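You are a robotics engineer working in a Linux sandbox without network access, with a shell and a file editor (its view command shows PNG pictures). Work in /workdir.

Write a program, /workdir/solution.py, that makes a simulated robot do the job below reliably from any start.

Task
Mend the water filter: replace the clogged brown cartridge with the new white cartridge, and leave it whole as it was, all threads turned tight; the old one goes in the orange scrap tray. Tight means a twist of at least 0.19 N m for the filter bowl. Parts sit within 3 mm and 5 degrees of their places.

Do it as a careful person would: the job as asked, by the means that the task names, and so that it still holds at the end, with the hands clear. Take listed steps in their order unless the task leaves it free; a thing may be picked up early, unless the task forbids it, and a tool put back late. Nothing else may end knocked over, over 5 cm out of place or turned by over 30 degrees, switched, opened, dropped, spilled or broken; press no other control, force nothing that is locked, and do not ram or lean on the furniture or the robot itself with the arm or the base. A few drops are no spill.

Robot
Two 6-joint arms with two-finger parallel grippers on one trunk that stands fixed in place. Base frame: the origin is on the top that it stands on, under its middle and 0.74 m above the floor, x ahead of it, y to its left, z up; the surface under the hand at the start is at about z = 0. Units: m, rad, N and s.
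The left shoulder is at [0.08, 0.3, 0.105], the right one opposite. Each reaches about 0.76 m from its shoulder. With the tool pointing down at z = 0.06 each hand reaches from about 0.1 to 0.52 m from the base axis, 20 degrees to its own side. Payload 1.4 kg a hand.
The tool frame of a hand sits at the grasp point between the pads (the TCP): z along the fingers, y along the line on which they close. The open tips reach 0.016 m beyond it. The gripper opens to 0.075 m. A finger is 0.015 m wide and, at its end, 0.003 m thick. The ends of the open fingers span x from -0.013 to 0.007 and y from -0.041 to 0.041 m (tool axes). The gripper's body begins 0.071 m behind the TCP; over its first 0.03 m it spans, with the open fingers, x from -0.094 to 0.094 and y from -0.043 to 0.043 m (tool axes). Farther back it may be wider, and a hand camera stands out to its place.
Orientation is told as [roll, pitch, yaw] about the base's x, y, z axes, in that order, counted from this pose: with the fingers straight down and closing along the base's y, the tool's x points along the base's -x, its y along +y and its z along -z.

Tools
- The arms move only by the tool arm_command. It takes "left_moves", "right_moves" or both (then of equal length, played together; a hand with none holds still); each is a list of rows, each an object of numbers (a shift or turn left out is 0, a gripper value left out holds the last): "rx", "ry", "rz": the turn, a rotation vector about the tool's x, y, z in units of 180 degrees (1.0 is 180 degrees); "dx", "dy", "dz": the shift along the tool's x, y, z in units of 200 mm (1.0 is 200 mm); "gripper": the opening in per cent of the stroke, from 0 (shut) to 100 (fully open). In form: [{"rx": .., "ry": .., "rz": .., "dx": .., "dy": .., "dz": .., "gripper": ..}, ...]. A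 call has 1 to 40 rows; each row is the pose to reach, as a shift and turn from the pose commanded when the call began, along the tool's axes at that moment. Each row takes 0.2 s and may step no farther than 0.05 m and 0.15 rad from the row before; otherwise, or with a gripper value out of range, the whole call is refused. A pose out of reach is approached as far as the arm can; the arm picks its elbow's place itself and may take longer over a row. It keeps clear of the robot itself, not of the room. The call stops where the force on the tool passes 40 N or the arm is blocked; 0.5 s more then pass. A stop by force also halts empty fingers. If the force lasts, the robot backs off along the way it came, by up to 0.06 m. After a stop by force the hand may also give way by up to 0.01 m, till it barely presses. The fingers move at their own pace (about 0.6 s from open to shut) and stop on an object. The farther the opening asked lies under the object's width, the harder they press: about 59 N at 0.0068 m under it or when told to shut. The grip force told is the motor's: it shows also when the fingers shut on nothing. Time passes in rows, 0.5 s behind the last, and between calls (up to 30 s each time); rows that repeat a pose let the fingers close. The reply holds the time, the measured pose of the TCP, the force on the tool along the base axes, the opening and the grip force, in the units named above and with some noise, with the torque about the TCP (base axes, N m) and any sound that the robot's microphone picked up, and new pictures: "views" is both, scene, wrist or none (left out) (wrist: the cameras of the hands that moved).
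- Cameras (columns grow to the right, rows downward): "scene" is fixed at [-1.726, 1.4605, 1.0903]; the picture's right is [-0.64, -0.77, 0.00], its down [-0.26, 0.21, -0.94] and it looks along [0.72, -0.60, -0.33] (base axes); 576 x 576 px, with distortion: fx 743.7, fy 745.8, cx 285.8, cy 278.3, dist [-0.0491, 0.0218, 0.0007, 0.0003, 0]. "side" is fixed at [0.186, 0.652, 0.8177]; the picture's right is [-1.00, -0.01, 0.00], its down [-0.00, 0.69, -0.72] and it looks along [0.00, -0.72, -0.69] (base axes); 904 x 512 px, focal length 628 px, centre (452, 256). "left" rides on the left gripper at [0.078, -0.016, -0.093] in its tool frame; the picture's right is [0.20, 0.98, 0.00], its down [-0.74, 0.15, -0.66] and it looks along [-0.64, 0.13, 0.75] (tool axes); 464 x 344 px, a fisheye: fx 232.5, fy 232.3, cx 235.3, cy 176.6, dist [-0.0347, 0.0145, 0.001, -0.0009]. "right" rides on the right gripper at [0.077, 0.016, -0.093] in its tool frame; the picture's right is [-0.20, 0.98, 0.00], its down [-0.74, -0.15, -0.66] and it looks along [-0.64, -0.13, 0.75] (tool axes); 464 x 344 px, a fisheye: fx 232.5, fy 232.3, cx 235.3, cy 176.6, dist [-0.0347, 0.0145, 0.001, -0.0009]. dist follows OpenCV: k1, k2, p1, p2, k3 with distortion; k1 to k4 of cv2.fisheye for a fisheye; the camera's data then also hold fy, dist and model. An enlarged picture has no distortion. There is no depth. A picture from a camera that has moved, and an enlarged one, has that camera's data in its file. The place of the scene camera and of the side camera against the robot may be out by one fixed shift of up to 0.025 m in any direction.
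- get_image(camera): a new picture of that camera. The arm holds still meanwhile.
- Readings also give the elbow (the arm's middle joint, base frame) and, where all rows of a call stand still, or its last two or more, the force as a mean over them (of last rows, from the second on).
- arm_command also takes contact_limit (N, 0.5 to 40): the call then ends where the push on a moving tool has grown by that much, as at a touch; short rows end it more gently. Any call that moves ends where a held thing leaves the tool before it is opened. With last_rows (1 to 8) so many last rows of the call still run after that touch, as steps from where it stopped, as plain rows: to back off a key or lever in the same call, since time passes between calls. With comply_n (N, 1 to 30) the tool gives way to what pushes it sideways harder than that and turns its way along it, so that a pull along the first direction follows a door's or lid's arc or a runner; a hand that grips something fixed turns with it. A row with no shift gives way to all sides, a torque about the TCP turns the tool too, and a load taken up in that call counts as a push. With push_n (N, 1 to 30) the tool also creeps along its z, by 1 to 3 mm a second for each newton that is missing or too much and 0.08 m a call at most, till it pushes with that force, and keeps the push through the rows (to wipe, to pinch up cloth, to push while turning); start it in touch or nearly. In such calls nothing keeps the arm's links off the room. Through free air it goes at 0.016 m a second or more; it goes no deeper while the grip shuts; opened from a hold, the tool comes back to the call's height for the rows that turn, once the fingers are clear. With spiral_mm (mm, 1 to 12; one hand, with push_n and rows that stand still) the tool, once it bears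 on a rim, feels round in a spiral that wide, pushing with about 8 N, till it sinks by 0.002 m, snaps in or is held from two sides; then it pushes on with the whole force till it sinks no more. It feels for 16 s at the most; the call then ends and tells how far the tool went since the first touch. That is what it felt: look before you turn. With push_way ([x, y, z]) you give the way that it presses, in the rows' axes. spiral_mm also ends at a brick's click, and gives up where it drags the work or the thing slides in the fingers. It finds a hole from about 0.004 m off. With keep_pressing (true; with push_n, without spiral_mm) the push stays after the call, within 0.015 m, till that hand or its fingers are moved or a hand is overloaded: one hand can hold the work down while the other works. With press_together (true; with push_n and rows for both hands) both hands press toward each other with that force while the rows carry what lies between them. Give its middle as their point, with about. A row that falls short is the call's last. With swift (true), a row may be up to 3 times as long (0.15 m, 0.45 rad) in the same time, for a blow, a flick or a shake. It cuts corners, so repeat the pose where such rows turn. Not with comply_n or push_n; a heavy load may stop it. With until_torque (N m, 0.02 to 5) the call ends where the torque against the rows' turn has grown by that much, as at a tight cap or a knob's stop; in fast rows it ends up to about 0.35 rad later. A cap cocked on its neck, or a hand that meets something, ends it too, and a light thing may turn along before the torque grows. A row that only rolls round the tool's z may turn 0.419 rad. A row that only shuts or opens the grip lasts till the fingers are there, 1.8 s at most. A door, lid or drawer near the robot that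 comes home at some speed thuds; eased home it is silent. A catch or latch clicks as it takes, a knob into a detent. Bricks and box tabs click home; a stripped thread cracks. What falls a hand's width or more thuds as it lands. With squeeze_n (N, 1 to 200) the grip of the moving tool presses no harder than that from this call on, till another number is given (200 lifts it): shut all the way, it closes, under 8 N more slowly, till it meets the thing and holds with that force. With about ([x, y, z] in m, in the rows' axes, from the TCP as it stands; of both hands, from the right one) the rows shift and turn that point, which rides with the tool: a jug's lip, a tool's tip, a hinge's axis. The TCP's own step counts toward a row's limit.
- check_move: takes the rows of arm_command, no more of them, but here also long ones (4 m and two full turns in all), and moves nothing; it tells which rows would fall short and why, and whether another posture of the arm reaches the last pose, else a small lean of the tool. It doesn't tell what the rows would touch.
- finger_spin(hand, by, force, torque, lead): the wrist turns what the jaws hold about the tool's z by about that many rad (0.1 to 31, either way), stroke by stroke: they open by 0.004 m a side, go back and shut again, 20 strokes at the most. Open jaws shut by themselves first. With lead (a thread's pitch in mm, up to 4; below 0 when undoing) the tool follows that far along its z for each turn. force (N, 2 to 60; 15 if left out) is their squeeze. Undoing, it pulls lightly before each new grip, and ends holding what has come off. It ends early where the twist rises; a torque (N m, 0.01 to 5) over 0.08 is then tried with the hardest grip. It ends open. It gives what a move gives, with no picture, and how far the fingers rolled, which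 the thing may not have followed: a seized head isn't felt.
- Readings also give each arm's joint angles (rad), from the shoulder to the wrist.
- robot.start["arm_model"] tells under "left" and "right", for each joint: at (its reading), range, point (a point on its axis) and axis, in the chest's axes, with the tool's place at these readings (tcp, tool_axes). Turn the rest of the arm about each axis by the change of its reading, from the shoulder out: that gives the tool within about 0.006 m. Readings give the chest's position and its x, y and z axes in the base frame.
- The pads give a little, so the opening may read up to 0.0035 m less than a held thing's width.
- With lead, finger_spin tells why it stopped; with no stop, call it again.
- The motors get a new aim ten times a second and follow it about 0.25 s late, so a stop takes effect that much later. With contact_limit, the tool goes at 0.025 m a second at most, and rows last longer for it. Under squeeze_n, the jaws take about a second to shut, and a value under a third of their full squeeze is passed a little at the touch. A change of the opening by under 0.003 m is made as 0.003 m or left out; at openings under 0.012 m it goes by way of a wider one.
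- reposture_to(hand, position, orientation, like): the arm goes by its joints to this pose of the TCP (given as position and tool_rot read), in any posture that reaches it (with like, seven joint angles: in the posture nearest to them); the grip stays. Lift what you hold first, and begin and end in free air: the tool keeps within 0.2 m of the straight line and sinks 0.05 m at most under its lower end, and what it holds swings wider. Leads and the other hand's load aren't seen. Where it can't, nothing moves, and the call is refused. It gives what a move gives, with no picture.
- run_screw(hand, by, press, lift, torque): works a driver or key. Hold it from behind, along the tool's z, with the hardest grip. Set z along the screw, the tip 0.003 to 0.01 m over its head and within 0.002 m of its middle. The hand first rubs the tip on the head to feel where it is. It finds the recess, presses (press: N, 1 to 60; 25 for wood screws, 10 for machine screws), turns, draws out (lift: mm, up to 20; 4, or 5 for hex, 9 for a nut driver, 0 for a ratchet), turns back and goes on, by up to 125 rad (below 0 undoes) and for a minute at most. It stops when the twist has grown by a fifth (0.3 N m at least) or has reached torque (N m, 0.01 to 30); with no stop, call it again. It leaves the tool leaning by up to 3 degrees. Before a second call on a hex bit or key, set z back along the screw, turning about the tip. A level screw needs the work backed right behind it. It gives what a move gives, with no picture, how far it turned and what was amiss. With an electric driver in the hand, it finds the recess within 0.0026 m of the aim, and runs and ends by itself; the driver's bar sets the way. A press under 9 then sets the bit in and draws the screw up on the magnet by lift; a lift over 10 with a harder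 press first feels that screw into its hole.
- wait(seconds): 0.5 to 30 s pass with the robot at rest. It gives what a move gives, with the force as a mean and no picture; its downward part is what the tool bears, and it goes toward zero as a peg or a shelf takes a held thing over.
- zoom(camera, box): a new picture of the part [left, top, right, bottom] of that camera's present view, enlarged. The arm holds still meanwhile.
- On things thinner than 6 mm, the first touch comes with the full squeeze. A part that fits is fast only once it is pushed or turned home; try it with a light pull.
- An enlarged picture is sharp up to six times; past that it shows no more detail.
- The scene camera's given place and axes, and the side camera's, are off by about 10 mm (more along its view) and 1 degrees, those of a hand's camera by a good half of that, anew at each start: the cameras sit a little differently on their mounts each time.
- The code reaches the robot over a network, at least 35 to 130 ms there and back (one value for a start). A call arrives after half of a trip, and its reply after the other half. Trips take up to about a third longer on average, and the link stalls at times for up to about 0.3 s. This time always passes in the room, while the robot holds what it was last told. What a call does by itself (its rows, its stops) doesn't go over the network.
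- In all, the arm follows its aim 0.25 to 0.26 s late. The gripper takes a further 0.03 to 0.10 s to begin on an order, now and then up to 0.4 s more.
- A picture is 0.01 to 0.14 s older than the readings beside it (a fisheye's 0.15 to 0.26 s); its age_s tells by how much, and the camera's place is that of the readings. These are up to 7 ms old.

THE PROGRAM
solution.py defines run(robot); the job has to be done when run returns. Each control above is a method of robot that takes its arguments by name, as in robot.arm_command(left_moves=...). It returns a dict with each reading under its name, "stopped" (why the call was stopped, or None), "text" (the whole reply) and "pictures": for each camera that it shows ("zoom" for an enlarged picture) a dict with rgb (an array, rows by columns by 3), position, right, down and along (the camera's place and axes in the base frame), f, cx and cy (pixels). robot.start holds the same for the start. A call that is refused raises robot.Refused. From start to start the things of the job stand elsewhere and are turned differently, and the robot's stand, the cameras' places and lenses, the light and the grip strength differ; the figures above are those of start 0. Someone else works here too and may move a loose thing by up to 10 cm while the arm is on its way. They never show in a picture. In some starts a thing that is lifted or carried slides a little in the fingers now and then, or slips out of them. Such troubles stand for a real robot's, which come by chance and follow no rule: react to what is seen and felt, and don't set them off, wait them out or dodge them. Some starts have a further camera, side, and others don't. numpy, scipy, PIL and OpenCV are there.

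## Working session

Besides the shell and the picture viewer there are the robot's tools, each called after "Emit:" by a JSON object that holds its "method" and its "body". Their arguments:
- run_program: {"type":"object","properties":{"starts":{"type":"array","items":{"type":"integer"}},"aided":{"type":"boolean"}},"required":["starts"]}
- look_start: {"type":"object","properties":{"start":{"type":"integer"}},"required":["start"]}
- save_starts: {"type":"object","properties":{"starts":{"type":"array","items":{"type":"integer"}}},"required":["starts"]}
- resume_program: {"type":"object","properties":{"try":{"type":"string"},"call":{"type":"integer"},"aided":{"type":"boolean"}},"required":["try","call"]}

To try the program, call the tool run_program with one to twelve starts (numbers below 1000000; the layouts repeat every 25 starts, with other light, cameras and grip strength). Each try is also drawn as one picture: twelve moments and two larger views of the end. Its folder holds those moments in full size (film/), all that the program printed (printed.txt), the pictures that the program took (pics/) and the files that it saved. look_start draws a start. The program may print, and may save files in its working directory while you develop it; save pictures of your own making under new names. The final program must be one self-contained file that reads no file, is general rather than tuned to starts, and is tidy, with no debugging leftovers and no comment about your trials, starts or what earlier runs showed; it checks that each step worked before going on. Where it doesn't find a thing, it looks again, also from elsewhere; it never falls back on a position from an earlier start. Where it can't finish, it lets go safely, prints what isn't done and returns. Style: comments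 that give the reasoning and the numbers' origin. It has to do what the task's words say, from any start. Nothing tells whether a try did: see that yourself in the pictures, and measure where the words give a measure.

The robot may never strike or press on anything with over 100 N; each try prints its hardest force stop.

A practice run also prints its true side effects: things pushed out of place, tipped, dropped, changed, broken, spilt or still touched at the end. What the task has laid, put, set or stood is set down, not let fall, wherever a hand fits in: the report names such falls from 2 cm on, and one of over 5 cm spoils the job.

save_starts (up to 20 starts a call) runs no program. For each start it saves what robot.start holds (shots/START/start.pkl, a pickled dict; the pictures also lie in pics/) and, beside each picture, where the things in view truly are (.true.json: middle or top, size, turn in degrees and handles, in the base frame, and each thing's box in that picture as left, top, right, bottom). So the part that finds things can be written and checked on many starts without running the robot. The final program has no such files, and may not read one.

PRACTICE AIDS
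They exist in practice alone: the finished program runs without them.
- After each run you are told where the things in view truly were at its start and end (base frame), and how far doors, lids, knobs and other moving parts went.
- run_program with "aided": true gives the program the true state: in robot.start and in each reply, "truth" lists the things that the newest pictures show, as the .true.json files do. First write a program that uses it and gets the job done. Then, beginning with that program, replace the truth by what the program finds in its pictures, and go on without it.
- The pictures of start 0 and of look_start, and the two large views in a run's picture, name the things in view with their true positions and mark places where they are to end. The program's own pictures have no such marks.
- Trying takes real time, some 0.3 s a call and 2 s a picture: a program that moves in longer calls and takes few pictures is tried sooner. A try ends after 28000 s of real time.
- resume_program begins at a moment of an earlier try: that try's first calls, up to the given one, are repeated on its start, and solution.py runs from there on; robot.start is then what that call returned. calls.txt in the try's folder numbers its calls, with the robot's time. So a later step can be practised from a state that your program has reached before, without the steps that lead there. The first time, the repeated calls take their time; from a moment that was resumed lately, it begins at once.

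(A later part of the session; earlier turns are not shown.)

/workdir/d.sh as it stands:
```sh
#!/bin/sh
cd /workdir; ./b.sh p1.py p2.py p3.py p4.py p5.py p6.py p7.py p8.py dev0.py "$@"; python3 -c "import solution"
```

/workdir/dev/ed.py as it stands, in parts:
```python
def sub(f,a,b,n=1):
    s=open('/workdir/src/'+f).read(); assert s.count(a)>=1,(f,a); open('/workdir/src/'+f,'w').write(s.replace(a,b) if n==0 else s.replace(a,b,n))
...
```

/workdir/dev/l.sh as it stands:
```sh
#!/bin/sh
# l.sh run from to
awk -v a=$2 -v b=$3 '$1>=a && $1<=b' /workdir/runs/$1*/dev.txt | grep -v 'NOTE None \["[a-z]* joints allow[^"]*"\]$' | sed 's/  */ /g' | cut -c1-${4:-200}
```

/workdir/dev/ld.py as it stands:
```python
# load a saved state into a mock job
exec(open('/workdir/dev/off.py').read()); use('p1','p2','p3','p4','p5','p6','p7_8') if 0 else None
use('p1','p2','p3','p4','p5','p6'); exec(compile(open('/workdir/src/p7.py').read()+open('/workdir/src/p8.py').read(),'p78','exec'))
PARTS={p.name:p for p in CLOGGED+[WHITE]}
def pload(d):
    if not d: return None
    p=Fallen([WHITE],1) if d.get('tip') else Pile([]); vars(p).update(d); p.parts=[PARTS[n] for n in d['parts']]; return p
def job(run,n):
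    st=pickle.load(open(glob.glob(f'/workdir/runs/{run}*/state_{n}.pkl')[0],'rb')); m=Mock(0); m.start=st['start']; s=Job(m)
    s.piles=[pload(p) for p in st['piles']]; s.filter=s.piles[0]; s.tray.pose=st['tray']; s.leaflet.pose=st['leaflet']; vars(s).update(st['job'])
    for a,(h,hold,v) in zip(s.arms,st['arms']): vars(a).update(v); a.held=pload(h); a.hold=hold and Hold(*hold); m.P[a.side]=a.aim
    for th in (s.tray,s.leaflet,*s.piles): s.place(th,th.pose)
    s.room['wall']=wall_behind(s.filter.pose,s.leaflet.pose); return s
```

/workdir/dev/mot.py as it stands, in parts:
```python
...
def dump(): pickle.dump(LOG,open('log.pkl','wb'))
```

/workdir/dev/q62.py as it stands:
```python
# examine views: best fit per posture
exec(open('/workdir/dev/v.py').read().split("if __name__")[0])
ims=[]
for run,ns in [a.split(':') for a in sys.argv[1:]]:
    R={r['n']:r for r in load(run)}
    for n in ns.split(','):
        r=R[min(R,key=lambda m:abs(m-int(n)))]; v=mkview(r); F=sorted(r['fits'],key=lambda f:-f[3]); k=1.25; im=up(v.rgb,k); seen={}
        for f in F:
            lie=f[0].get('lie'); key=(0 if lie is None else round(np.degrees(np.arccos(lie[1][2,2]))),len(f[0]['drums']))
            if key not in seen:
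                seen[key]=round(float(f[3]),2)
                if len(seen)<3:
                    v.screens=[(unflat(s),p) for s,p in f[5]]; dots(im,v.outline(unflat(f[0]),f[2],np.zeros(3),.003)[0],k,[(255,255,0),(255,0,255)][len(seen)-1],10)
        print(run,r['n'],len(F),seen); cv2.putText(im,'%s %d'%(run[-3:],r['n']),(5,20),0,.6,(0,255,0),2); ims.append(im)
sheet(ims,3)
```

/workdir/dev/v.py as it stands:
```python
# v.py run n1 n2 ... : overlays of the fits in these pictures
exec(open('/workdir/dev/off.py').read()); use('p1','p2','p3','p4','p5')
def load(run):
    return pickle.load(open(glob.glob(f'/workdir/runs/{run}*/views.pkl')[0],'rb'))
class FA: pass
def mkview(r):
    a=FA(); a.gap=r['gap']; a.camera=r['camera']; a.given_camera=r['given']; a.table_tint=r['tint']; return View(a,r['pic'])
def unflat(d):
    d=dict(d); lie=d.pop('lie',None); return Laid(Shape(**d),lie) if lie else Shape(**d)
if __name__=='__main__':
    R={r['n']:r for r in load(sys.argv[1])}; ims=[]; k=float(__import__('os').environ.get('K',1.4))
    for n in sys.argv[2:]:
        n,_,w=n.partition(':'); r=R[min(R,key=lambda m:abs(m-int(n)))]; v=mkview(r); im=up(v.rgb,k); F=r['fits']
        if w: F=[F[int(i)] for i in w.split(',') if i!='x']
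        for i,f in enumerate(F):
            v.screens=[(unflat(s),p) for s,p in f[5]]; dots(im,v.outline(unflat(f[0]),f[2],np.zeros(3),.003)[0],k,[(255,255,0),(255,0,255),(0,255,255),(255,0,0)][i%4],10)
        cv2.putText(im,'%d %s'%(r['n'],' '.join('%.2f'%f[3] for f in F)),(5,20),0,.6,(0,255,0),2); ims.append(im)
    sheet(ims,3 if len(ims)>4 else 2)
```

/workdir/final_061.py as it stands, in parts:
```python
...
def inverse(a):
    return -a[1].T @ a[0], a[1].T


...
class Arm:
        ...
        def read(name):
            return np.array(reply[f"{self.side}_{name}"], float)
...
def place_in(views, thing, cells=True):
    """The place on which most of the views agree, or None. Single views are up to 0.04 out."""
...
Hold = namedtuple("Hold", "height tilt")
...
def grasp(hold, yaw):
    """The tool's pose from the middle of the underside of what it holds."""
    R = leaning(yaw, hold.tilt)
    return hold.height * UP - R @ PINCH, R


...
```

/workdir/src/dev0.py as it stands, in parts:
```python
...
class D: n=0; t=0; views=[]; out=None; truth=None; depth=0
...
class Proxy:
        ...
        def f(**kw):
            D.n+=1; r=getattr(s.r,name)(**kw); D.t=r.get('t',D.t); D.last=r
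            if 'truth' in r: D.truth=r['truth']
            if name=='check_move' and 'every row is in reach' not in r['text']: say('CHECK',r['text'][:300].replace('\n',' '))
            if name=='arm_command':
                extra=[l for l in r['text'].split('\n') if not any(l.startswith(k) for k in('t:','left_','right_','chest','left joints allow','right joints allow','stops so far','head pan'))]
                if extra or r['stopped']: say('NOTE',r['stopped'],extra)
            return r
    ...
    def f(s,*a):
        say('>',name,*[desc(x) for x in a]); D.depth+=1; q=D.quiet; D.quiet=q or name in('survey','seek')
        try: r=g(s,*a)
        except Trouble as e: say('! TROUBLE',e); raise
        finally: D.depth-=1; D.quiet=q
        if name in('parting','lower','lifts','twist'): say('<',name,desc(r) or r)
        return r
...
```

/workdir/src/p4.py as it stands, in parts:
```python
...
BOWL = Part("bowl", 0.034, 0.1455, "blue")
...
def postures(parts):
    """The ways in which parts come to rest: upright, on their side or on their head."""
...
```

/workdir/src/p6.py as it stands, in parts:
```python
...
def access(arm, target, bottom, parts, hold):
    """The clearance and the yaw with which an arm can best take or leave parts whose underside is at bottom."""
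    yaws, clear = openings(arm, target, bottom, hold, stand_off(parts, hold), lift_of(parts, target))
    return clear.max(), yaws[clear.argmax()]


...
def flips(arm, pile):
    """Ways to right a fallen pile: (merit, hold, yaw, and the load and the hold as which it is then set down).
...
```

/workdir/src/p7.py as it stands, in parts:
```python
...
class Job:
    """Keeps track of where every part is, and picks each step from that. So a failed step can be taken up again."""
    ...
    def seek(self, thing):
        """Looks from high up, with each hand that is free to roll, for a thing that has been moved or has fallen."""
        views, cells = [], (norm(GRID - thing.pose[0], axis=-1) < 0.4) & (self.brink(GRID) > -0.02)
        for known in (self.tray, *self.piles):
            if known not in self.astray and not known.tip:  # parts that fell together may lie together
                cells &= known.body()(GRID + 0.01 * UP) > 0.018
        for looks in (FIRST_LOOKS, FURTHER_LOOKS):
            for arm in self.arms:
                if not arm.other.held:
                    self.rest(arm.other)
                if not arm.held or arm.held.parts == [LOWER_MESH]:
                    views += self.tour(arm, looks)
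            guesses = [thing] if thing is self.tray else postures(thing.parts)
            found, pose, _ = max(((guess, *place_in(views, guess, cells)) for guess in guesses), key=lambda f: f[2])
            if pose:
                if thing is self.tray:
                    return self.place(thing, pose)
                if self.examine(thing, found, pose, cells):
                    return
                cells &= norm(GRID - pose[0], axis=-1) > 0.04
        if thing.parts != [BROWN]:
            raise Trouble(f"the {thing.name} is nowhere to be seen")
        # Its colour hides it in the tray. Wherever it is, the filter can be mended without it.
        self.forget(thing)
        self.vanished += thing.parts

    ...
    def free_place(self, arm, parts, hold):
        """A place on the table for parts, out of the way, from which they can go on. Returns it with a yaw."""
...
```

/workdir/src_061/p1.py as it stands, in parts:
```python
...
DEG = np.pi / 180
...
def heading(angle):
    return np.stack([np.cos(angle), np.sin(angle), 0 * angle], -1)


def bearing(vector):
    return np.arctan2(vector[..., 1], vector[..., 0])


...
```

```bash
cd /workdir; grep -E "TROUBLE|> (tumble|examine|set_aside|seek|take|stack)|STEP|thud|force|twist|END" runs/068_start282/dev.txt | cut -c1-170; echo; grep -A70 "> tumble" runs/068_start282/dev.txt | grep -E "LOOK|fit|g0|g100|lower" | cut -c1-230 | head -60
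```

```text
 331  425.0  > seek resin cartridge
 371  487.1   > examine resin cartridge carbon cartridge tip161  
 375  522.0  > seek carbon cartridge
 416  592.0   > examine carbon cartridge carbon cartridge tip161  
 467  681.0   > examine carbon cartridge carbon cartridge tip86  
 470  715.4  STEP ['bas+bro+low', 'whi', 'bow', 'res+upp', 'car+str'] [None, None]
 470  715.4  > tumble car
 488  736.8  STEP ['bas+bro+low', 'whi', 'bow', 'res+upp'] ['car+str', None]
 488  736.8  > set_aside left
 511  759.7  STEP ['bas+bro+low', 'whi', 'bow', 'res+upp', 'car+str'] [None, None]
 511  759.7  > take white cartridge whi left h0.012/t25 -0.6670
 516  772.3   ! TROUBLE the white cartridge stands 0.036 m from where it was seen
 516  772.3  STEP ['bas+bro+low', 'whi', 'bow', 'res+upp', 'car+str'] [None, None]
 516  772.3  > take white cartridge whi right h0.012/t10 1.3714
 541  809.9  STEP ['bas+bro+low', 'bow', 'res+upp', 'car+str'] [None, 'whi']
 541  809.9  > set_aside right
 564  834.5  STEP ['bas+bro+low', 'bow', 'res+upp', 'car+str', 'whi'] [None, None]
 564  834.5  > take filter bro+low left h0.033/t10 -1.3147
 584  862.1  STEP ['bas', 'bow', 'res+upp', 'car+str', 'whi'] ['bro+low', None]
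 619  894.5  STEP ['bas', 'bow', 'res+upp', 'car+str', 'whi'] ['low', 'bro']
 624  906.2   ! TROUBLE the scrap tray stands 0.025 m from where it was seen
 624  906.2  STEP ['bas', 'bow', 'res+upp', 'car+str', 'whi'] ['low', 'bro']
 642  921.0  STEP ['bas', 'bow', 'res+upp', 'car+str', 'whi'] ['low', None]
 642  921.0  > stack left white cartridge -1.0184
 690  957.3  STEP ['bas', 'bow', 'res+upp', 'car+str', 'whi+low'] [None, None]
 690  957.3  > take white cartridge whi+low right h0.033/t10 1.2390
 710  982.4  STEP ['bas', 'bow', 'res+upp', 'car+str'] [None, 'whi+low']
 710  982.4  > stack right filter 1.1652
 734 1002.1  STEP ['bas+whi+low', 'bow', 'res+upp', 'car+str'] [None, None]
 734 1002.1  > take resin cartridge res+upp left h0.016/t15 0.1461
 773 1041.5   ! TROUBLE the resin cartridge didn't come up
 776 1045.3  STEP ['bas+whi+low', 'bow', 'res+upp', 'car+str'] [None, None]
 776 1045.3  > take resin cartridge res+upp right h0.016/t15 0.3607
 782 1058.1   ! TROUBLE the resin cartridge stands 0.026 m from where it was seen
 782 1058.1  STEP ['bas+whi+low', 'bow', 'res+upp', 'car+str'] [None, None]
 782 1058.1  > take resin cartridge res+upp right h0.016/t15 0.4291
 798 1071.1  STEP ['bas+whi+low', 'bow', 'car+str'] [None, 'res+upp']
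 798 1071.1  > stack right filter 1.1980
 814 1085.0  STEP ['bas+whi+low+res+upp', 'bow', 'car+str'] [None, None]
 814 1085.0  > take carbon cartridge car+str left h0.016/t30 -0.3767
 830 1104.5  STEP ['bas+whi+low+res+upp', 'bow'] ['car+str', None]
 830 1104.5  > stack left filter -1.2999
 894 1158.8  STEP ['bas+whi+low+res+upp+car+str', 'bow'] [None, None]
 894 1158.8  > take bowl bow left h0.070/t37 0.1321
 912 1176.1  STEP ['bas+whi+low+res+upp+car+str'] ['bow', None]
 912 1176.1  > stack left filter -1.3117
 943 1204.5  STEP ['bas+whi+low+res+upp+car+str+bow'] [None, None]
 949 1215.8   ! TROUBLE the filter stands 0.028 m from where it was seen
 949 1215.8  STEP ['bas+whi+low+res+upp+car+str+bow'] [None, None]
1136 1474.4   > twist right 
1137 1475.5   < twist 0.4483
1142 1484.4  END real 1257 cpu 130

 471  718.6   . l n1 g100 200 p [338.9 142.5 131.6] aim-p [2.0 1.3 -0.3] [0.2 -0.7 -0.1] F [-2.5  1.4 -1. ] T [0.0 40.0 30.0] gap 74.5 Y52/73
 474  724.9   LOOK l tray(222 -350 14 t0) whit(30 -140 16 t0) resi(262 -83 16 t0) carb(362 111 27 t87) top (363 129 28 t87) mesh(262 -82 34 t0) brow(165 -71 58 t0) bowl(261 232 73 t0 y52) mesh(165 -71 76 t0)
 474  724.9   fit 0.76 L0.33 at [362.4 111.6 0.8] moved [-9.2 1.2 0.8] lean [0.8 1.4] <- fit_widely
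 476  726.2    LOOK l tray(222 -350 14 t0) whit(30 -140 16 t0) resi(262 -83 16 t0) carb(362 111 27 t87) top (363 129 28 t87) mesh(262 -82 34 t0) brow(165 -71 58 t0) bowl(261 232 73 t0 y52) mesh(165 -71 76 t0)
 476  726.2    fit 0.76 L0.33 at [363.0 113.3 -0.0] moved [0.6 1.7 -0.9] lean [0.8 1.4] <- follow
 478  727.9    LOOK l tray(222 -350 14 t0) whit(30 -140 16 t0) resi(262 -83 16 t0) carb(362 111 27 t87) top (363 129 28 t87) mesh(262 -82 34 t0) brow(165 -71 58 t0) bowl(261 232 73 t0 y52) mesh(165 -71 76 t0)
 478  727.9    fit 0.72 L0.32 at [362.8 111.5 1.4] moved [-0.2 -1.8 1.5] lean [0.8 1.3] <- follow
 480  729.6    LOOK l tray(222 -350 14 t0) whit(30 -140 16 t0) resi(262 -83 16 t0) carb(362 111 27 t87) top (363 129 28 t87) mesh(262 -82 34 t0) brow(165 -71 58 t0) bowl(261 232 73 t0 y52) mesh(165 -71 76 t0)
 480  729.6    fit 0.76 L0.31 at [361.4 111.0 2.0] moved [-1.4 -0.5 0.5] lean [0.8 1.4] <- follow
 482  731.1    LOOK l tray(222 -350 14 t0) whit(30 -140 16 t0) resi(262 -83 16 t0) carb(362 111 27 t87) top (363 129 28 t87) mesh(262 -82 34 t0) brow(165 -71 58 t0) bowl(261 232 73 t0 y52) mesh(165 -71 76 t0)
 482  731.1    fit 0.79 L0.31 at [360.4 110.6 2.6] moved [-1.0 -0.4 0.6] lean [0.8 1.3] <- follow
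 484  732.1    LOOK l tray(222 -350 14 t0) whit(30 -140 16 t0) resi(262 -83 16 t0) carb(362 111 27 t87) top (363 129 28 t87) mesh(262 -82 34 t0) brow(165 -71 58 t0) bowl(261 232 73 t0 y52) mesh(165 -71 76 t0)
 484  732.1    fit 0.78 L0.31 at [361.1 112.2 3.7] moved [0.7 1.6 1.1] lean [0.8 1.1] <- follow
 486  733.2    LOOK l tray(222 -350 14 t0) whit(30 -140 16 t0) resi(262 -83 16 t0) carb(362 111 27 t87) top (363 129 28 t87) mesh(262 -82 34 t0) brow(165 -71 58 t0) bowl(261 232 73 t0 y52) mesh(165 -71 76 t0)
 486  733.2    fit 0.82 L0.31 at [361.5 112.6 3.6] moved [0.4 0.4 -0.1] lean [0.8 1.3] <- follow
 487  735.0   . l n1 g0 30 p [360.5 120.7 38.4] aim-p [1.3 1.6 -0.4] [0.6 -0.7 -0.2] F [ 0.5 -0.4 -0.4] T [-60.0 10.0 -20.0] gap 54.2 Y52/73
 491  743.7   LOOK l tray(222 -350 14 t0) whit(30 -140 16 t0) resi(262 -83 16 t0) mesh(262 -82 34 t0) brow(165 -71 58 t0) carb(373 326 59 t15) bowl(261 232 73 t0 y52) mesh(165 -71 76 t0) top (377 325 76 t15)
 491  743.7   fit 0.86 L0.22 at [373.1 329.6 43.4] moved [0.6 -1.2 0.1] lean [1.7 0.8] <- fit
 491  743.7   fit 0.89 L0.22 at [373.5 329.3 43.2] moved [1.0 -1.5 -0.1] lean [1.7 0.9] <- fit
 492  745.1   > lower left 0.0600
 506  755.7   < lower 0.0296
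 507  755.7   LOOK l tray(222 -350 14 t0) whit(30 -140 16 t0) resi(262 -83 16 t0) carb(384 327 21 t12) mesh(262 -82 34 t0) top (387 326 38 t12) brow(165 -71 58 t0) bowl(261 232 73 t0 y52) mesh(165 -71 76 t0)
 507  755.7   fit 0.70 L0.22 at [384.2 330.2 4.6] moved [-0.2 -0.2 -0.1] lean [-1.1 0.7] <- fit
 507  755.7   fit 0.72 L0.24 at [389.5 327.9 3.7] moved [5.1 -2.5 -1.0] lean [-1.0 0.6] <- fit
 509  757.5    . l n1 g100 200 p [379.1 333.1 36.6] aim-p [-0.2 0.8 -0.5] [0.1 -0.1 0.2] F [ 4.3  0.7 -0.1] T [-30.0 10.0 10.0] gap 75.1 Y52/73
 511  759.7   LOOK l tray(222 -350 14 t0) whit(30 -140 16 t0) resi(262 -83 16 t0) carb(386 325 16 t0) mesh(262 -82 34 t0) top (386 326 34 t0) brow(165 -71 58 t0) bowl(261 232 73 t0 y52) mesh(165 -71 76 t0)
 511  759.7   fit 0.83 L0.36 at [389.5 330.7 5.4] moved [5.3 0.5 5.4] lean [-1.2 0.1] <- fit_widely
 512  760.7   . l n1 g100 200 p [346.3 350.5 86.8] aim-p [-0.9 0.8 1.3] [-0.2 -0.5 -0.7] F [ 0.6 -0.7 -2.5] T [40.0 -40.0 40.0] gap 75.1 Y52/73
 516  772.3   LOOK l tray(222 -350 14 t0) whit(30 -140 16 t0) resi(262 -83 16 t0) carb(386 325 16 t0) mesh(262 -82 34 t0) top (386 326 34 t0) brow(165 -71 58 t0) bowl(261 232 73 t0 y52) mesh(165 -71 76 t0)
 516  772.3   fit 0.30 L0.29 at [53.5 -121.7 0.6] moved [9.9 2.5 0.6] lean [0.1 0.5] <- fit_widely
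 516  772.3   fit 0.28 L0.29 at [53.9 -122.0 0.1] moved [-7.7 2.2 0.1] lean [-0.0 1.1] <- fit_widely
 516  772.3   fit 0.22 L0.27 at [60.7 -101.3 14.9] moved [17.1 4.9 14.9] lean [-1.0 0.7] <- fit_widely
 516  772.3   fit 0.33 L0.29 at [50.1 -118.2 19.2] moved [6.5 6.0 1.2] lean [-1.7 0.9] <- fit_widely
 516  772.3   fit 0.27 L0.29 at [32.1 -129.3 -11.4] moved [6.5 -5.1 -11.4] lean [1.9 -1.5] <- fit_widely
 516  772.3   fit 0.87 L0.25 at [15.0 -159.7 15.1] moved [-28.6 -17.5 15.1] lean [1.3 5.2] <- fit_widely
```

```bash
cd /workdir; sh dev/l.sh 068_start282 734 776 200 | grep -v "^.\{12\} *\. . n1  p" | cut -c1-215 | head -70; python3 dev/q62.py 068_start282:375,419,470
```

```text
 734 1002.1 LOOK r tray(222 -350 14 t0) resi(262 -83 16 t0) carb(386 325 16 t0) brow(224 -352 20 t180) mesh(262 -82 34 t0) top (386 326 34 t0) whit(164 -70 58 t0) bowl(261 232 73 t0 y52) mesh(165 -70 
 734 1002.1 fit 0.81 L1.12 at [161.8 -40.9 5.9] moved [7.0 14.2 5.9] lean [-1.7 -4.1] <- fit_widely
 734 1002.1 > recover
 734 1002.1 STEP ['bas+whi+low', 'bow', 'res+upp', 'car+str'] [None, None]
 734 1002.1 > take resin cartridge res+upp left h0.016/t15 0.1461
 736 1008.2 . r n24 p [318.2 -450.2 326.0] aim-p [1.6 0.2 4.0] [-0.2 -0.9 -0.5] F [ 0.8 0.7 -0.2] T [0.0 90.0 40.0] gap 75.1 Y52/73
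 737 1009.0 . l n1 g100 200 p [323.2 450.2 330.6] aim-p [-3.4 -0.2 -0.6] [0.2 0.8 0.1] F [ 0.8 -0.4 -0.5] T [0.0 -60.0 -10.0] gap 75.1 Y52/73
 739 1016.0 . l n29 p [235.3 -91.6 85.8] aim-p [0.6 1.1 -1.8] [0.6 -0.1 1.1] F [-1.9 5.2 -1.4] T [-70.0 10.0 -10.0] gap 75.1 Y52/73
 740 1016.0 LOOK l tray(222 -350 14 t0) resi(262 -83 16 t0) carb(386 325 16 t0) brow(224 -352 20 t180) mesh(262 -82 34 t0) top (386 326 34 t0) whit(164 -70 58 t0) bowl(261 232 73 t0 y52) mesh(165 -70 
 740 1016.0 fit 0.81 L0.37 at [258.4 -97.3 6.8] moved [6.0 -9.2 6.8] lean [-1.5 3.9] <- fit_widely
 740 1016.0 > close_in left resin cartridge 0.0600
 741 1017.3 . l n3 p [241.6 -94.4 88.6] aim-p [1.0 -0.7 2.5] [-0.7 -0.5 0.5] F [ 0.1 -1.6 0.6] T [30.0 30.0 -20.0] gap 75.1 Y52/73
 742 1017.3 LOOK l tray(222 -350 14 t0) resi(262 -83 16 t0) carb(386 325 16 t0) brow(224 -352 20 t180) mesh(262 -82 34 t0) top (386 326 34 t0) whit(164 -70 58 t0) bowl(261 232 73 t0 y52) mesh(165 -70 
 742 1017.3 fit 0.79 L0.38 at [259.4 -99.1 8.8] moved [1.0 -1.8 2.0] lean [-1.5 4.1] <- follow
 743 1019.0 . l n5 p [253.3 -96.3 55.2] aim-p [-1.3 -1.2 -3.2] [0.3 0.2 -0.8] F [-1.6 1.6 1.2] T [90.0 -40.0 40.0] gap 75.1 Y52/73
 744 1019.0 LOOK l tray(222 -350 14 t0) resi(262 -83 16 t0) carb(386 325 16 t0) brow(224 -352 20 t180) mesh(262 -82 34 t0) top (386 326 34 t0) whit(164 -70 58 t0) bowl(261 232 73 t0 y52) mesh(165 -70 
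 744 1019.0 fit 0.71 L0.37 at [257.3 -98.1 7.4] moved [-2.1 1.0 -1.4] lean [-1.4 4.4] <- follow
 745 1020.1 . l n2 p [250.8 -96.5 51.4] aim-p [-1.3 -0.5 1.8] [-0.2 -0.2 -0.8] F [ 2.4 -4.7 -0.1] T [10.0 -10.0 30.0] gap 75.1 Y52/73
 746 1020.1 LOOK l tray(222 -350 14 t0) resi(262 -83 16 t0) carb(386 325 16 t0) brow(224 -352 20 t180) mesh(262 -82 34 t0) top (386 326 34 t0) whit(164 -70 58 t0) bowl(261 232 73 t0 y52) mesh(165 -70 
 746 1020.1 fit 0.69 L0.37 at [256.2 -97.9 8.3] moved [-1.1 0.2 0.9] lean [-1.3 4.3] <- follow
 747 1021.2 . l n2 p [249.0 -96.2 53.5] aim-p [-2.8 0.9 2.1] [-0.1 0.3 -0.1] F [-0.2 1.5 -0.7] T [-30.0 -20.0 -20.0] gap 75.1 Y52/73
 748 1021.2 LOOK l tray(222 -350 14 t0) resi(262 -83 16 t0) carb(386 325 16 t0) brow(224 -352 20 t180) mesh(262 -82 34 t0) top (386 326 34 t0) whit(164 -70 58 t0) bowl(261 232 73 t0 y52) mesh(165 -70 
 748 1021.2 fit 0.71 L0.37 at [255.2 -97.8 8.4] moved [-1.1 0.1 0.2] lean [-1.1 4.3] <- follow
 749 1022.6 . l n4 p [255.1 -96.5 36.1] aim-p [-1.5 -0.1 -3.6] [-0.0 0.5 -0.8] F [-1.2 1.1 1. ] T [40.0 -20.0 60.0] gap 75.1 Y52/73
 750 1022.6 LOOK l tray(222 -350 14 t0) resi(262 -83 16 t0) carb(386 325 16 t0) brow(224 -352 20 t180) mesh(262 -82 34 t0) top (386 326 34 t0) whit(164 -70 58 t0) bowl(261 232 73 t0 y52) mesh(165 -70 
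 750 1022.6 fit 0.70 L0.34 at [256.8 -96.7 7.2] moved [1.7 1.1 -1.2] lean [-0.9 4.4] <- follow
 751 1023.7 . l n2 p [255.4 -94.1 32.5] aim-p [-0.3 -1.7 -0.4] [-0.4 0.2 -0.5] F [ 0.2 -2.4 1. ] T [30.0 -10.0 10.0] gap 75.1 Y52/73
 752 1023.7 LOOK l tray(222 -350 14 t0) resi(262 -83 16 t0) carb(386 325 16 t0) brow(224 -352 20 t180) mesh(262 -82 34 t0) top (386 326 34 t0) whit(164 -70 58 t0) bowl(261 232 73 t0 y52) mesh(165 -70 
 752 1023.7 fit 0.72 L0.35 at [256.9 -96.1 8.1] moved [0.1 0.6 0.9] lean [-0.8 4.4] <- follow
 753 1024.8 . l n2 p [254.2 -93.6 33.3] aim-p [-1.0 -0.1 2.0] [-0.0 0.2 -0.1] F [ 2.6 -5.2 0.7] T [30.0 -40.0 30.0] gap 75.1 Y52/73
 754 1024.8 LOOK l tray(222 -350 14 t0) resi(262 -83 16 t0) carb(386 325 16 t0) brow(224 -352 20 t180) mesh(262 -82 34 t0) top (386 326 34 t0) whit(164 -70 58 t0) bowl(261 232 73 t0 y52) mesh(165 -70 
 754 1024.8 fit 0.78 L0.36 at [255.8 -96.0 8.5] moved [-1.1 0.1 0.3] lean [-0.9 4.4] <- follow
 755 1026.6 . l n1 g0 30 p [253.4 -93.8 34.2] aim-p [-0.2 0.1 1.1] [-0.0 0.2 -0.0] F [ 1.6 -2. 0. ] T [-40.0 -20.0 -20.0] gap 53.1 Y52/73
 756 1026.6 LOOK l tray(222 -350 14 t0) resi(262 -81 16 t0) carb(386 325 16 t0) brow(224 -352 20 t180) mesh(261 -81 34 t0) top (386 326 34 t0) whit(164 -70 58 t0) bowl(261 232 73 t0 y52) mesh(165 -70 
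 756 1026.6 fit 0.75 L0.25 at [256.2 -95.9 8.0] moved [0.4 0.2 -0.5] lean [-1.0 4.4] <- follow
 757 1029.9 . l n13 p [253.6 -89.3 77.3] aim-p [-1.0 0.2 3.5] [-0.1 0.2 -0.3] F [-0.6 0.4 -3.2] T [-20.0 -10.0 30.0] gap 53.5 Y52/73
 758 1029.9 LOOK l tray(222 -350 14 t0) carb(386 325 16 t0) brow(224 -352 20 t180) top (386 326 34 t0) resi(260 -78 44 t0) whit(164 -70 58 t0) mesh(260 -78 62 t0) bowl(261 232 73 t0 y52) mesh(165 -70 
 758 1029.9 > parting resin cartridge res+upp 
 758 1029.9 fit 0.20 L0.37 at [257.0 -100.0 8.4] moved [0.8 -4.2 0.4] lean [-1.0 4.3] <- fit
 758 1029.9 fit 0.31 L0.26 at [253.7 -92.0 49.1] moved [-2.5 -0.8 -2.1] lean [-1.1 4.2] <- fit
 758 1029.9 < parting None
 758 1029.9 > lower left 0.0433
 759 1030.8 . l n1 p [253.5 -89.2 76.9] aim-p [-0.9 0.1 1.4] [-0.2 0.2 -0.4] F [ 1. -4.5 0.5] T [0.0 30.0 10.0] gap 53.5 Y52/73
 760 1031.6 . l n1 p [252.4 -87.4 74.6] aim-p [0.2 -1.7 1.2] [-0.5 0.1 -0.3] F [ 2.6 -4.4 1.4] T [0.0 -20.0 10.0] gap 53.5 Y52/73
 761 1032.4 . l n1 p [252.0 -87.3 72.4] aim-p [0.6 -1.8 0.9] [-0.5 -0.0 -0.4] F [ 1.9 -5.3 -0.4] T [60.0 0.0 -30.0] gap 53.5 Y52/73
 762 1033.1 . l n1 p [252.6 -87.6 69.9] aim-p [0.0 -1.5 0.9] [-0.4 0.1 -0.3] F [ 1.9 -3.5 -0.4] T [40.0 -20.0 -30.0] gap 53.5 Y52/73
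 763 1033.9 . l n1 p [252.3 -87.8 67.9] aim-p [0.3 -1.3 0.4] [-0.4 0.1 -0.3] F [ 1.1 -4. -0.2] T [10.0 40.0 20.0] gap 53.5 Y52/73
 764 1034.6 . l n1 p [252.5 -86.8 65.0] aim-p [0.1 -2.3 0.8] [-0.5 0.0 -0.4] F [ 1.5 -4.9 -0.3] T [30.0 10.0 10.0] gap 53.5 Y52/73
 765 1035.4 . l n1 p [252.8 -87.5 63.7] aim-p [-0.2 -1.6 -0.4] [-0.3 0.1 -0.4] F [ 1.4 -2.4 0.1] T [70.0 10.0 -40.0] gap 53.5 Y52/73
 766 1036.2 . l n1 p [252.4 -86.8 60.1] aim-p [0.2 -2.3 0.7] [-0.4 0.1 -0.4] F [ 1.9 -4.7 0.9] T [10.0 60.0 20.0] gap 53.5 Y52/73
 767 1036.9 . l n1 p [252.2 -86.2 56.8] aim-p [0.4 -2.9 1.5] [-0.5 0.0 -0.5] F [ 1.5 -4.2 0.4] T [20.0 20.0 10.0] gap 53.5 Y52/73
 768 1037.7 . l n1 p [251.9 -87.6 56.0] aim-p [0.7 -1.5 -0.2] [-0.3 0.1 -0.3] F [ 0.2 -1.2 0.8] T [60.0 10.0 40.0] gap 53.5 Y52/73
 769 1038.5 . l n1 p [251.9 -87.6 53.6] aim-p [0.7 -1.5 -0.3] [-0.3 0.1 -0.4] F [-0.3 -1.2 -0.1] T [10.0 20.0 10.0] gap 53.5 Y52/73
 770 1039.2 . l n1 p [252.0 -87.7 52.1] aim-p [0.6 -1.4 -1.3] [-0.2 0.2 -0.4] F [-0.2 -1.5 0.4] T [40.0 -20.0 10.0] gap 53.5 Y52/73
 771 1040.0 . l n1 p [252.2 -88.4 50.8] aim-p [0.4 -0.7 -2.5] [-0.1 0.2 -0.3] F [-1.1 0.8 0.3] T [40.0 -20.0 30.0] gap 53.5 Y52/73
 772 1040.7 . l n1 p [253.1 -87.8 47.7] aim-p [-0.5 -1.3 -1.9] [-0.1 0.2 -0.4] F [-1.2 0.6 1.4] T [10.0 -20.0 30.0] gap 53.5 Y52/73
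 773 1041.5 . l n1 p [253.2 -88.0 47.2] aim-p [-0.6 -1.1 -3.9] [0.0 0.2 -0.5] F [ 1.2 -3.1 9.4] T [170.0 180.0 20.0] gap 53.5 Y52/73
 773 1041.5 < lower 0.0301
 773 1041.5 ! TROUBLE the resin cartridge didn't come up
 773 1041.5 > recover
 773 1041.5 > withdraw left
 774 1042.3 . l n1 p [253.6 -88.0 47.7] aim-p [-0.4 0.0 -0.5] [0.1 0.0 -0.0] F [-1.7 1. 2.2] T [40.0 -20.0 40.0] gap 53.5 Y52/73
 775 1043.2 . l n1 g100 200 p [253.8 -87.7 47.5] aim-p [-0.6 -0.3 -0.3] [0.1 0.0 -0.0] F [ 1.6 -3.4 1. ] T [10.0 0.0 40.0] gap 74.5 Y52/73
 776 1045.3 . l n7 p [238.1 -91.8 93.8] aim-p [-1.1 1.4 1.0] [0.4 -0.3 0.3] F [ 1.5 -3.4 1.3] T [-40.0 20.0 -50.0] gap 74.5 Y52/73
 776 1045.3 STEP ['bas+whi+low', 'bow', 'res+upp', 'car+str'] [None, None]
 776 1045.3 > take resin cartridge res+upp right h0.016/t15 0.3607
068_start282 375 14 {(0, 3): 0.97, (161, 3): 0.79}
068_start282 420 12 {(161, 3): 0.3}
068_start282 470 16 {(86, 3): 0.8, (161, 3): 0.53, (0, 3): 0.39}
```

View /workdir/pics/m.png

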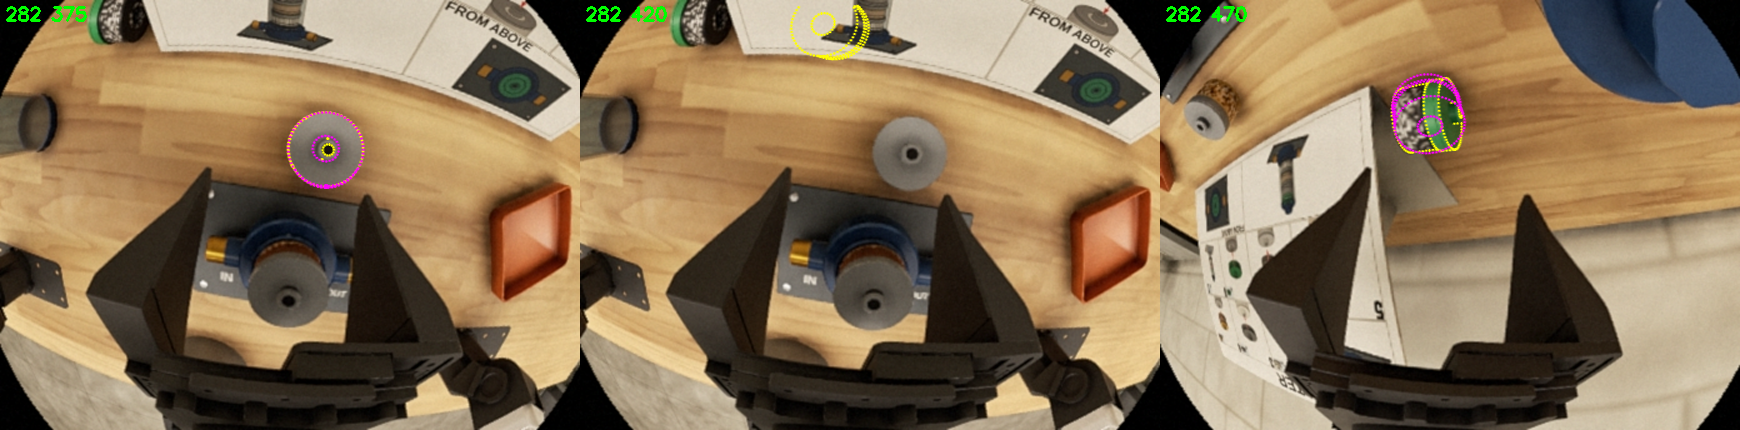

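```bash
cd /workdir; cat > /tmp/e4.py <<'E'
exec(open('dev/ed.py').read())
sub('p7.py','''            guesses = [thing] if thing is self.tray else postures(thing.parts)
            found, pose, _ = max(((guess, *place_in(views, guess, cells)) for guess in guesses), key=lambda f: f[2])
            if pose:
                if thing is self.tray:
''','''            for _ in range(2):  # from afar, another part or the leaflet's print can pass for it
                guesses = [thing] if thing is self.tray else postures(thing.parts)
                found, pose, _ = max(((it, *place_in(views, it, cells)) for it in guesses), key=lambda hit: hit[2])
                if not pose:
                    break
                if thing is self.tray:
''')
E
python3 /tmp/e4.py; awk 'length>120{print FILENAME": "$0}' src/p?.py; cat > src/x5.py <<'E'
MAX_FAILURES = 3
MAX_STEPS = 40
_tumble=Job.tumble
def tumble(s,*a):
    D.tumbled=True; return _tumble(s,*a)
Job.tumble=tumble
def STOP_AT(s):
    return getattr(D,'tumbled',0) and not getattr(D,'todo',0) and not any(p.tip for p in s.piles) and not any(a.held for a in s.arms)
E
echo /workdir/runs/062_start351/state_466.pkl > resume.txt; python3 - <<'E'
import pickle,sys
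sys.path.insert(0,'/workdir')
st=pickle.load(open('/workdir/runs/062_start351/state_466.pkl','rb'))
import final_061 as F, numpy as np
p=st['piles'].pop(); hold=F.Hold(0.033,10*F.DEG); p['pose']=F.inverse(F.grasp(hold,0))
h,_,v=st['arms'][0]; v['way_out']=None; st['arms'][0]=(p,tuple(hold),v); st['n']=481
pickle.dump(st,open('/workdir/runs/062_start351/state_481.pkl','wb'))
E
echo /workdir/runs/062_start351/state_481.pkl > resume.txt; ./d.sh x5.py; sh dev/l.sh 062_start351 478 484 200 | cut -c1-170
```

```text
 478 580.1 LOOK l whit(-115 95 16 t0) resi(467 -573 16 t0) brow(376 -31 20 t180) mesh(-115 95 34 t0) mesh(467 -573 34 t0) carb(467 -574 51 t0) top (467 -574 69 t0) bowl(5
 478 580.1 fit 0.68 L0.37 at [-95.8 109.7 2.4] moved [-0.3 -1.1 0.1] lean [-1.2 -2.5] <- follow
 479 581.8 . l n1 g0 30 p [-97.2 109.1 44.5] aim-p [-0.7 -1.4 -0.4] [-0.3 0.5 -0.4] F [0. 2. 0.2] T [-30.0 -70.0 70.0] gap 53.6 Y-107/73
 480 581.8 LOOK l whit(-115 95 16 t0) resi(467 -573 16 t0) brow(376 -31 20 t180) mesh(-116 96 34 t0) mesh(467 -573 34 t0) carb(467 -574 51 t0) top (467 -574 69 t0) bowl(5
 480 581.8 fit 0.75 L0.30 at [-96.2 110.4 2.5] moved [-0.4 0.8 0.1] lean [-1.2 -2.6] <- follow
 481 585.2 NOTE stopped in row 13 (left hand): the held thing left the tool; the commanded pose is now the measured one ['stopped in row 13 (left hand): the held thing le
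 481 585.2 . l n13 p [-96.9 108.3 89.6] aim-p [0.0 0.0 0.0] [0.0 0.0 0.0] F [-0.4 -0.6 -3. ] T [-30.0 10.0 20.0] gap 37.2 Y-107/73
 481 585.2 ! TROUBLE the white cartridge slipped out
 481 585.2 > recover
 481 585.2 > lose left
 481 585.2 > withdraw left
 482 586.0 . l n1 p [-97.0 108.3 89.4] aim-p [0.1 0.0 0.2] [-0.0 0.1 -0.0] F [-0.7 -0.8 0.2] T [-10.0 -10.0 0.0] gap 18.2 Y-107/73
 483 587.2 . l n1 g100 200 p [-97.1 108.3 89.3] aim-p [0.2 0.0 0.3] [-0.0 0.1 -0.0] F [-0.4 -0.3 0.2] T [10.0 10.0 0.0] gap 74.9 Y-107/73
 484 589.3 . l n8 p [-91.3 113.7 148.7] aim-p [0.7 1.0 1.8] [0.3 0.2 -0.4] F [ 0.5 -0.2 -2.7] T [-50.0 70.0 10.0] gap 74.9 Y-107/73
 484 589.3 > seek white cartridge
```

Emit:
{"method": "resume_program", "body": {"try": "062_start351", "call": 481, "aided": true}}

```text
start 351: the program ran to its end; ended at 810 s after 139 calls; force stops 0; side effects: none; picture: runs/069_start351/film.png
truly, at the start (base frame, m): white cartridge middle [0.218, -0.14, 0.016], turned -98.0 degrees; mesh screen middle [0.4, -0.279, 0.076], turned 135.0 degrees; resin cartridge middle [0.4, -0.279, 0.093], turned 135.0 degrees; mesh screen middle [0.4, -0.279, 0.111], turned 135.0 degrees; carbon cartridge middle [0.4, -0.279, 0.128], turned 135.0 degrees; top strainer middle [0.4, -0.279, 0.146], turned 135.0 degrees; filter bowl middle [0.4, -0.279, 0.107], turned 135.0 degrees; clogged brown cartridge middle [0.4, -0.279, 0.058], turned 135.0 degrees; orange scrap tray top [0.38, -0.028, 0.004], turned -41.0 degrees; filter leaflet middle [0.243, -0.589, 0.133], turned 131.0 degrees; orange scrap tray middle [0.38, -0.028, 0.014], turned -41.0 degrees
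truly, at the end (base frame, m): white cartridge middle [0.098, -0.08, 0.016], turned 34.0 degrees; mesh screen middle [0.098, -0.08, 0.034], turned -22.0 degrees; resin cartridge middle [0.467, -0.573, 0.016], turned 76.0 degrees; mesh screen middle [0.467, -0.573, 0.034], turned 76.0 degrees; carbon cartridge middle [0.467, -0.574, 0.051], turned 76.0 degrees; top strainer middle [0.467, -0.574, 0.069], turned 76.0 degrees; filter bowl middle [0.549, -0.451, 0.073], turned -107.0 degrees; clogged brown cartridge middle [0.376, -0.031, 0.02], turned 109.0 degrees; orange scrap tray top [0.38, -0.028, 0.004], turned -41.0 degrees; orange scrap tray middle [0.38, -0.028, 0.014], turned -41.0 degrees
```

```bash
cd /workdir; grep -E "TROUBLE|> (tumble|examine|set_aside|seek|take|stack)|STEP|thud|force|twist|END" runs/069_start351/dev.txt | cut -c1-170; grep LOOK runs/069_start351/dev.txt | grep -o "whit([^)]*)" | uniq | tr '\n' ' '; echo /workdir/runs/054_start264/state_635.pkl > resume.txt
```

```text
 484  588.3  > seek white cartridge
 524  664.7   > examine white cartridge white cartridge tip86  
 527  684.8   > examine white cartridge white cartridge tip86  
 530  708.0  STEP ['bas', 'bow', 'res+upp+car+str', 'whi+low'] [None, None]
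 530  708.0  > tumble whi
 550  728.9  STEP ['bas', 'bow', 'res+upp+car+str'] ['whi+low', None]
 550  728.9  > set_aside left
 575  761.8  STEP ['bas', 'bow', 'res+upp+car+str', 'whi+low'] [None, None]
 575  761.8  > tumble whi
 595  788.8  STEP ['bas', 'bow', 'res+upp+car+str'] [None, 'whi+low']
 595  788.8  > set_aside right
 620  809.8  STEP ['bas', 'bow', 'res+upp+car+str', 'whi+low'] [None, None]
 620  809.8  END real 268 cpu 50
whit(-89 83 26 t89) whit(91 -104 72 t88) whit(91 -101 27 t88) whit(91 -100 26 t87) whit(101 -82 71 t39) whit(94 -81 28 t34) whit(98 -80 16 t0) 
```

Emit:
{"method": "resume_program", "body": {"try": "054_start264", "call": 637, "aided": true}}

```text
start 264: the program ran to its end; ended at 870 s after 62 calls; force stops 0; side effects: wf bowl is still touched; picture: runs/070_start264/film.png
truly, at the start (base frame, m): white cartridge middle [0.233, -0.359, 0.016], turned 84.0 degrees; mesh screen middle [0.165, -0.17, 0.076], turned -90.0 degrees; resin cartridge middle [0.165, -0.17, 0.093], turned -90.0 degrees; mesh screen middle [0.165, -0.17, 0.111], turned -90.0 degrees; carbon cartridge middle [0.165, -0.17, 0.128], turned -90.0 degrees; top strainer middle [0.165, -0.17, 0.146], turned -90.0 degrees; filter bowl middle [0.165, -0.17, 0.107], turned -90.0 degrees; clogged brown cartridge middle [0.165, -0.17, 0.058], turned -90.0 degrees; orange scrap tray top [0.083, -0.521, 0.004], turned -91.0 degrees; filter leaflet middle [0.42, -0.194, 0.133], turned -78.0 degrees; orange scrap tray middle [0.083, -0.521, 0.014], turned -91.0 degrees
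truly, at the end (base frame, m): white cartridge middle [0.166, -0.17, 0.058], turned 168.0 degrees; mesh screen middle [0.166, -0.17, 0.076], turned -86.0 degrees; resin cartridge middle [0.166, -0.171, 0.093], turned -88.0 degrees; mesh screen middle [0.166, -0.171, 0.111], turned -89.0 degrees; carbon cartridge middle [0.167, -0.171, 0.128], turned -88.0 degrees; top strainer middle [0.167, -0.171, 0.146], turned -88.0 degrees; filter bowl middle [0.204, 0.187, 0.078], turned -142.0 degrees; clogged brown cartridge middle [0.086, -0.521, 0.02], turned -109.0 degrees; orange scrap tray top [0.083, -0.521, 0.004], turned -91.0 degrees; filter leaflet middle [0.42, -0.194, 0.133], turned -78.0 degrees; orange scrap tray middle [0.083, -0.521, 0.014], turned -91.0 degrees
Trying again: there is no free place for the bowl.
Trying again: there is no free place for the bowl.
Trying again: there is no free place for the bowl.
Not done, since there is no free place for the bowl: the filter lacks the bowl.
The left hand isn't clear yet: there is no free place for the bowl.
The left hand isn't clear yet: there is no free place for the bowl.
The left hand isn't clear yet: there is no free place for the bowl.
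```

```bash
cd /workdir; grep -E "TROUBLE|> (tumble|examine|set_aside|seek|take|stack)|STEP|thud|force|twist|END" runs/070_start264/dev.txt | cut -c1-170 | head; ls runs/070_start264/*.pkl; cat > dev/q64.py <<'E'
exec(open('/workdir/dev/ld.py').read())
ns=sorted(int(f.split('_')[-1][:-4]) for f in glob.glob('/workdir/runs/070_start264/state_*.pkl'))
s=job('070_start264',ns[-1]); a=s.arms[0]; print(a.hold.height,a.hold.tilt/DEG,a.held.tip/DEG)
for tilt in range(-56,57,8):
    row=[]
    for r in np.arange(0.16,0.6,0.05):
        c,y=access(a,'place',a.foot+r*heading(0.0),[BOWL],Hold(0.073,tilt*DEG)); row.append('%3d/%4d'%(c*1000,y/DEG))
    try: f=s.free_place(a,[BOWL],Hold(0.073,tilt*DEG))
    except Trouble: f=None
    print('%4d'%tilt,*row,f)
s=job('070_start264',ns[0]); pile=s.piles[1]; print(pile.pose[0],bearing(pile.pose[1][:,0])/DEG)
for m,hold,yaw,load,after,a in sorted([(*w,a) for a in s.arms for w in flips(a,pile)],key=lambda w:-w[0])[:25]:
    print('%.3f'%m,a.side,'tilt %d->%d'%(round(hold.tilt/DEG),after.tilt/DEG),'tip',round(load.tip/DEG),'yaw',round(yaw/DEG))
E
python3 dev/q64.py
```

```text
 638  780.3  > seek bowl
 678  844.4   > examine bowl bowl tip90  
 681  854.8  STEP ['bas+whi+low+res+upp+car+str', 'bow'] [None, None]
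 681  854.8  > tumble bow
 697  870.4  STEP ['bas+whi+low+res+upp+car+str'] ['bow', None]
 697  870.4  > set_aside left
 697  870.4   ! TROUBLE there is no free place for the bowl
 697  870.4  STEP ['bas+whi+low+res+upp+car+str'] ['bow', None]
 697  870.4  > set_aside left
 697  870.4   ! TROUBLE there is no free place for the bowl
runs/070_start264/state_681.pkl
runs/070_start264/state_697.pkl
runs/070_start264/views.pkl
0.03400000000000001 0.0 90.0
 -56 -11/ 126   5/ 126  28/ 126  30/ 126  30/ 117  30/ 117  30/ 117   2/ 117 -44/ 126 (array([0.266, 0.136, 0.   ]), np.float64(1.526746390078837))
 -48 -18/ 126   0/ 126  23/ 126  30/ 126  30/ 117  30/ 117  30/ 117   2/ 117 -44/ 126 (array([0.322, 0.22 , 0.   ]), np.float64(1.9027629972382445))
 -40 -26/ 117  -6/ 126  15/ 126  30/ 126  25/ 117  28/ 117  24/ 117   1/ 117 -44/ 126 (array([0.35, 0.22, 0.  ]), np.float64(1.9299473647271586))
 -32 -36/ 117 -18/ 126   1/ 126  16/ 126  16/ 126   9/ 117   1/ 117  -3/-126 -45/ 126 (array([0.378, 0.192, 0.   ]), np.float64(1.871714645712632))
 -24 -39/ 108 -22/ 126  -5/ 126   6/ 126  10/ 126   3/ 126  -1/ 126 -15/-126 -51/-126 (array([0.406, 0.36 , 0.   ]), np.float64(2.370817748190643))
 -16 -33/ 108 -17/ 126  -5/ 126   2/ 126   2/ 126  -2/ 126 -13/ 126 -57/-126 -55/-126 None
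  -8 -29/  81 -19/ 126 -10/ 126  -6/ 126  -8/ 126 -17/ 126 -43/-126 -64/-126 -62/-126 None
   0 -18/   0 -14/   0 -16/   0 -19/ 126 -25/ 126 -42/ 126 -64/   0 -66/ -90 -81/-126 None
   8  -8/   0   0/   0   3/   0   1/   0  -8/   0 -36/   0 -52/   0 -63/  45 -99/ 108 None
  16  -1/   0  12/   0  21/   0  25/   0  23/   0  14/   0 -11/   0 -40/   0 -90/   0 (array([0.378, 0.332, 0.   ]), np.float64(0.10029131741692035))
  24   0/   9  21/   0  34/   0  34/   0  34/   0  34/   0  33/   0 -12/   0 -62/   0 (array([0.294, 0.192, 0.   ]), np.float64(-0.4324077755705335))
  32  -5/  18  28/  18  34/   0  34/   0  34/   0  34/   0  34/   0  11/   0 -38/   0 (array([0.266, 0.164, 0.   ]), np.float64(-0.5835082517861023))
  40 -14/  18  30/  27  34/   9  34/   0  34/   0  34/   0  34/   0  25/   0 -24/   0 (array([0.266, 0.164, 0.   ]), np.float64(-0.269348986427123))
  48 -41/ -45  31/  27  34/  18  34/   0  34/   0  34/   0  34/   0  34/   0 -10/   0 (array([0.266, 0.164, 0.   ]), np.float64(-1.211826782504061))
  56 -51/ -36  21/  27  34/  27  34/   9  34/   0  34/   0  34/   0  34/   0 -10/   0 (array([0.266, 0.164, 0.   ]), np.float64(-1.211826782504061))
[ 0.2021  0.191  -0.    ] 127.81761869376662
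0.021 left tilt 0->0 tip 90 yaw -55
0.010 right tilt 32->32 tip 90 yaw 128
0.009 left tilt 8->8 tip 90 yaw -55
0.009 right tilt 40->40 tip 90 yaw 128
0.009 left tilt -8->-8 tip 90 yaw -55
-0.005 left tilt -16->-16 tip 90 yaw -55
-0.005 right tilt 24->24 tip 90 yaw 128
-0.006 left tilt 16->16 tip 90 yaw -55
-0.007 right tilt -32->-32 tip 90 yaw -52
-0.008 right tilt -40->-40 tip 90 yaw -52
-0.008 right tilt -24->-24 tip 90 yaw -52
-0.011 right tilt -16->-16 tip 90 yaw -52
-0.020 left tilt -24->-24 tip 90 yaw -55
-0.020 left tilt 24->24 tip 90 yaw -55
-0.022 left tilt 24->-50 tip 15 yaw -55
-0.026 left tilt 32->32 tip 90 yaw -55
-0.027 left tilt 32->-42 tip 15 yaw -55
-0.027 left tilt 32->-47 tip 10 yaw -55
-0.028 right tilt -8->-8 tip 90 yaw -52
-0.032 left tilt 40->-39 tip 10 yaw -55
-0.032 left tilt 40->-34 tip 15 yaw -55
-0.032 left tilt 40->40 tip 90 yaw -55
-0.032 left tilt 40->-44 tip 5 yaw -55
-0.033 left tilt 40->-50 tip 0 yaw -55
-0.033 right tilt 16->16 tip 90 yaw 128
```

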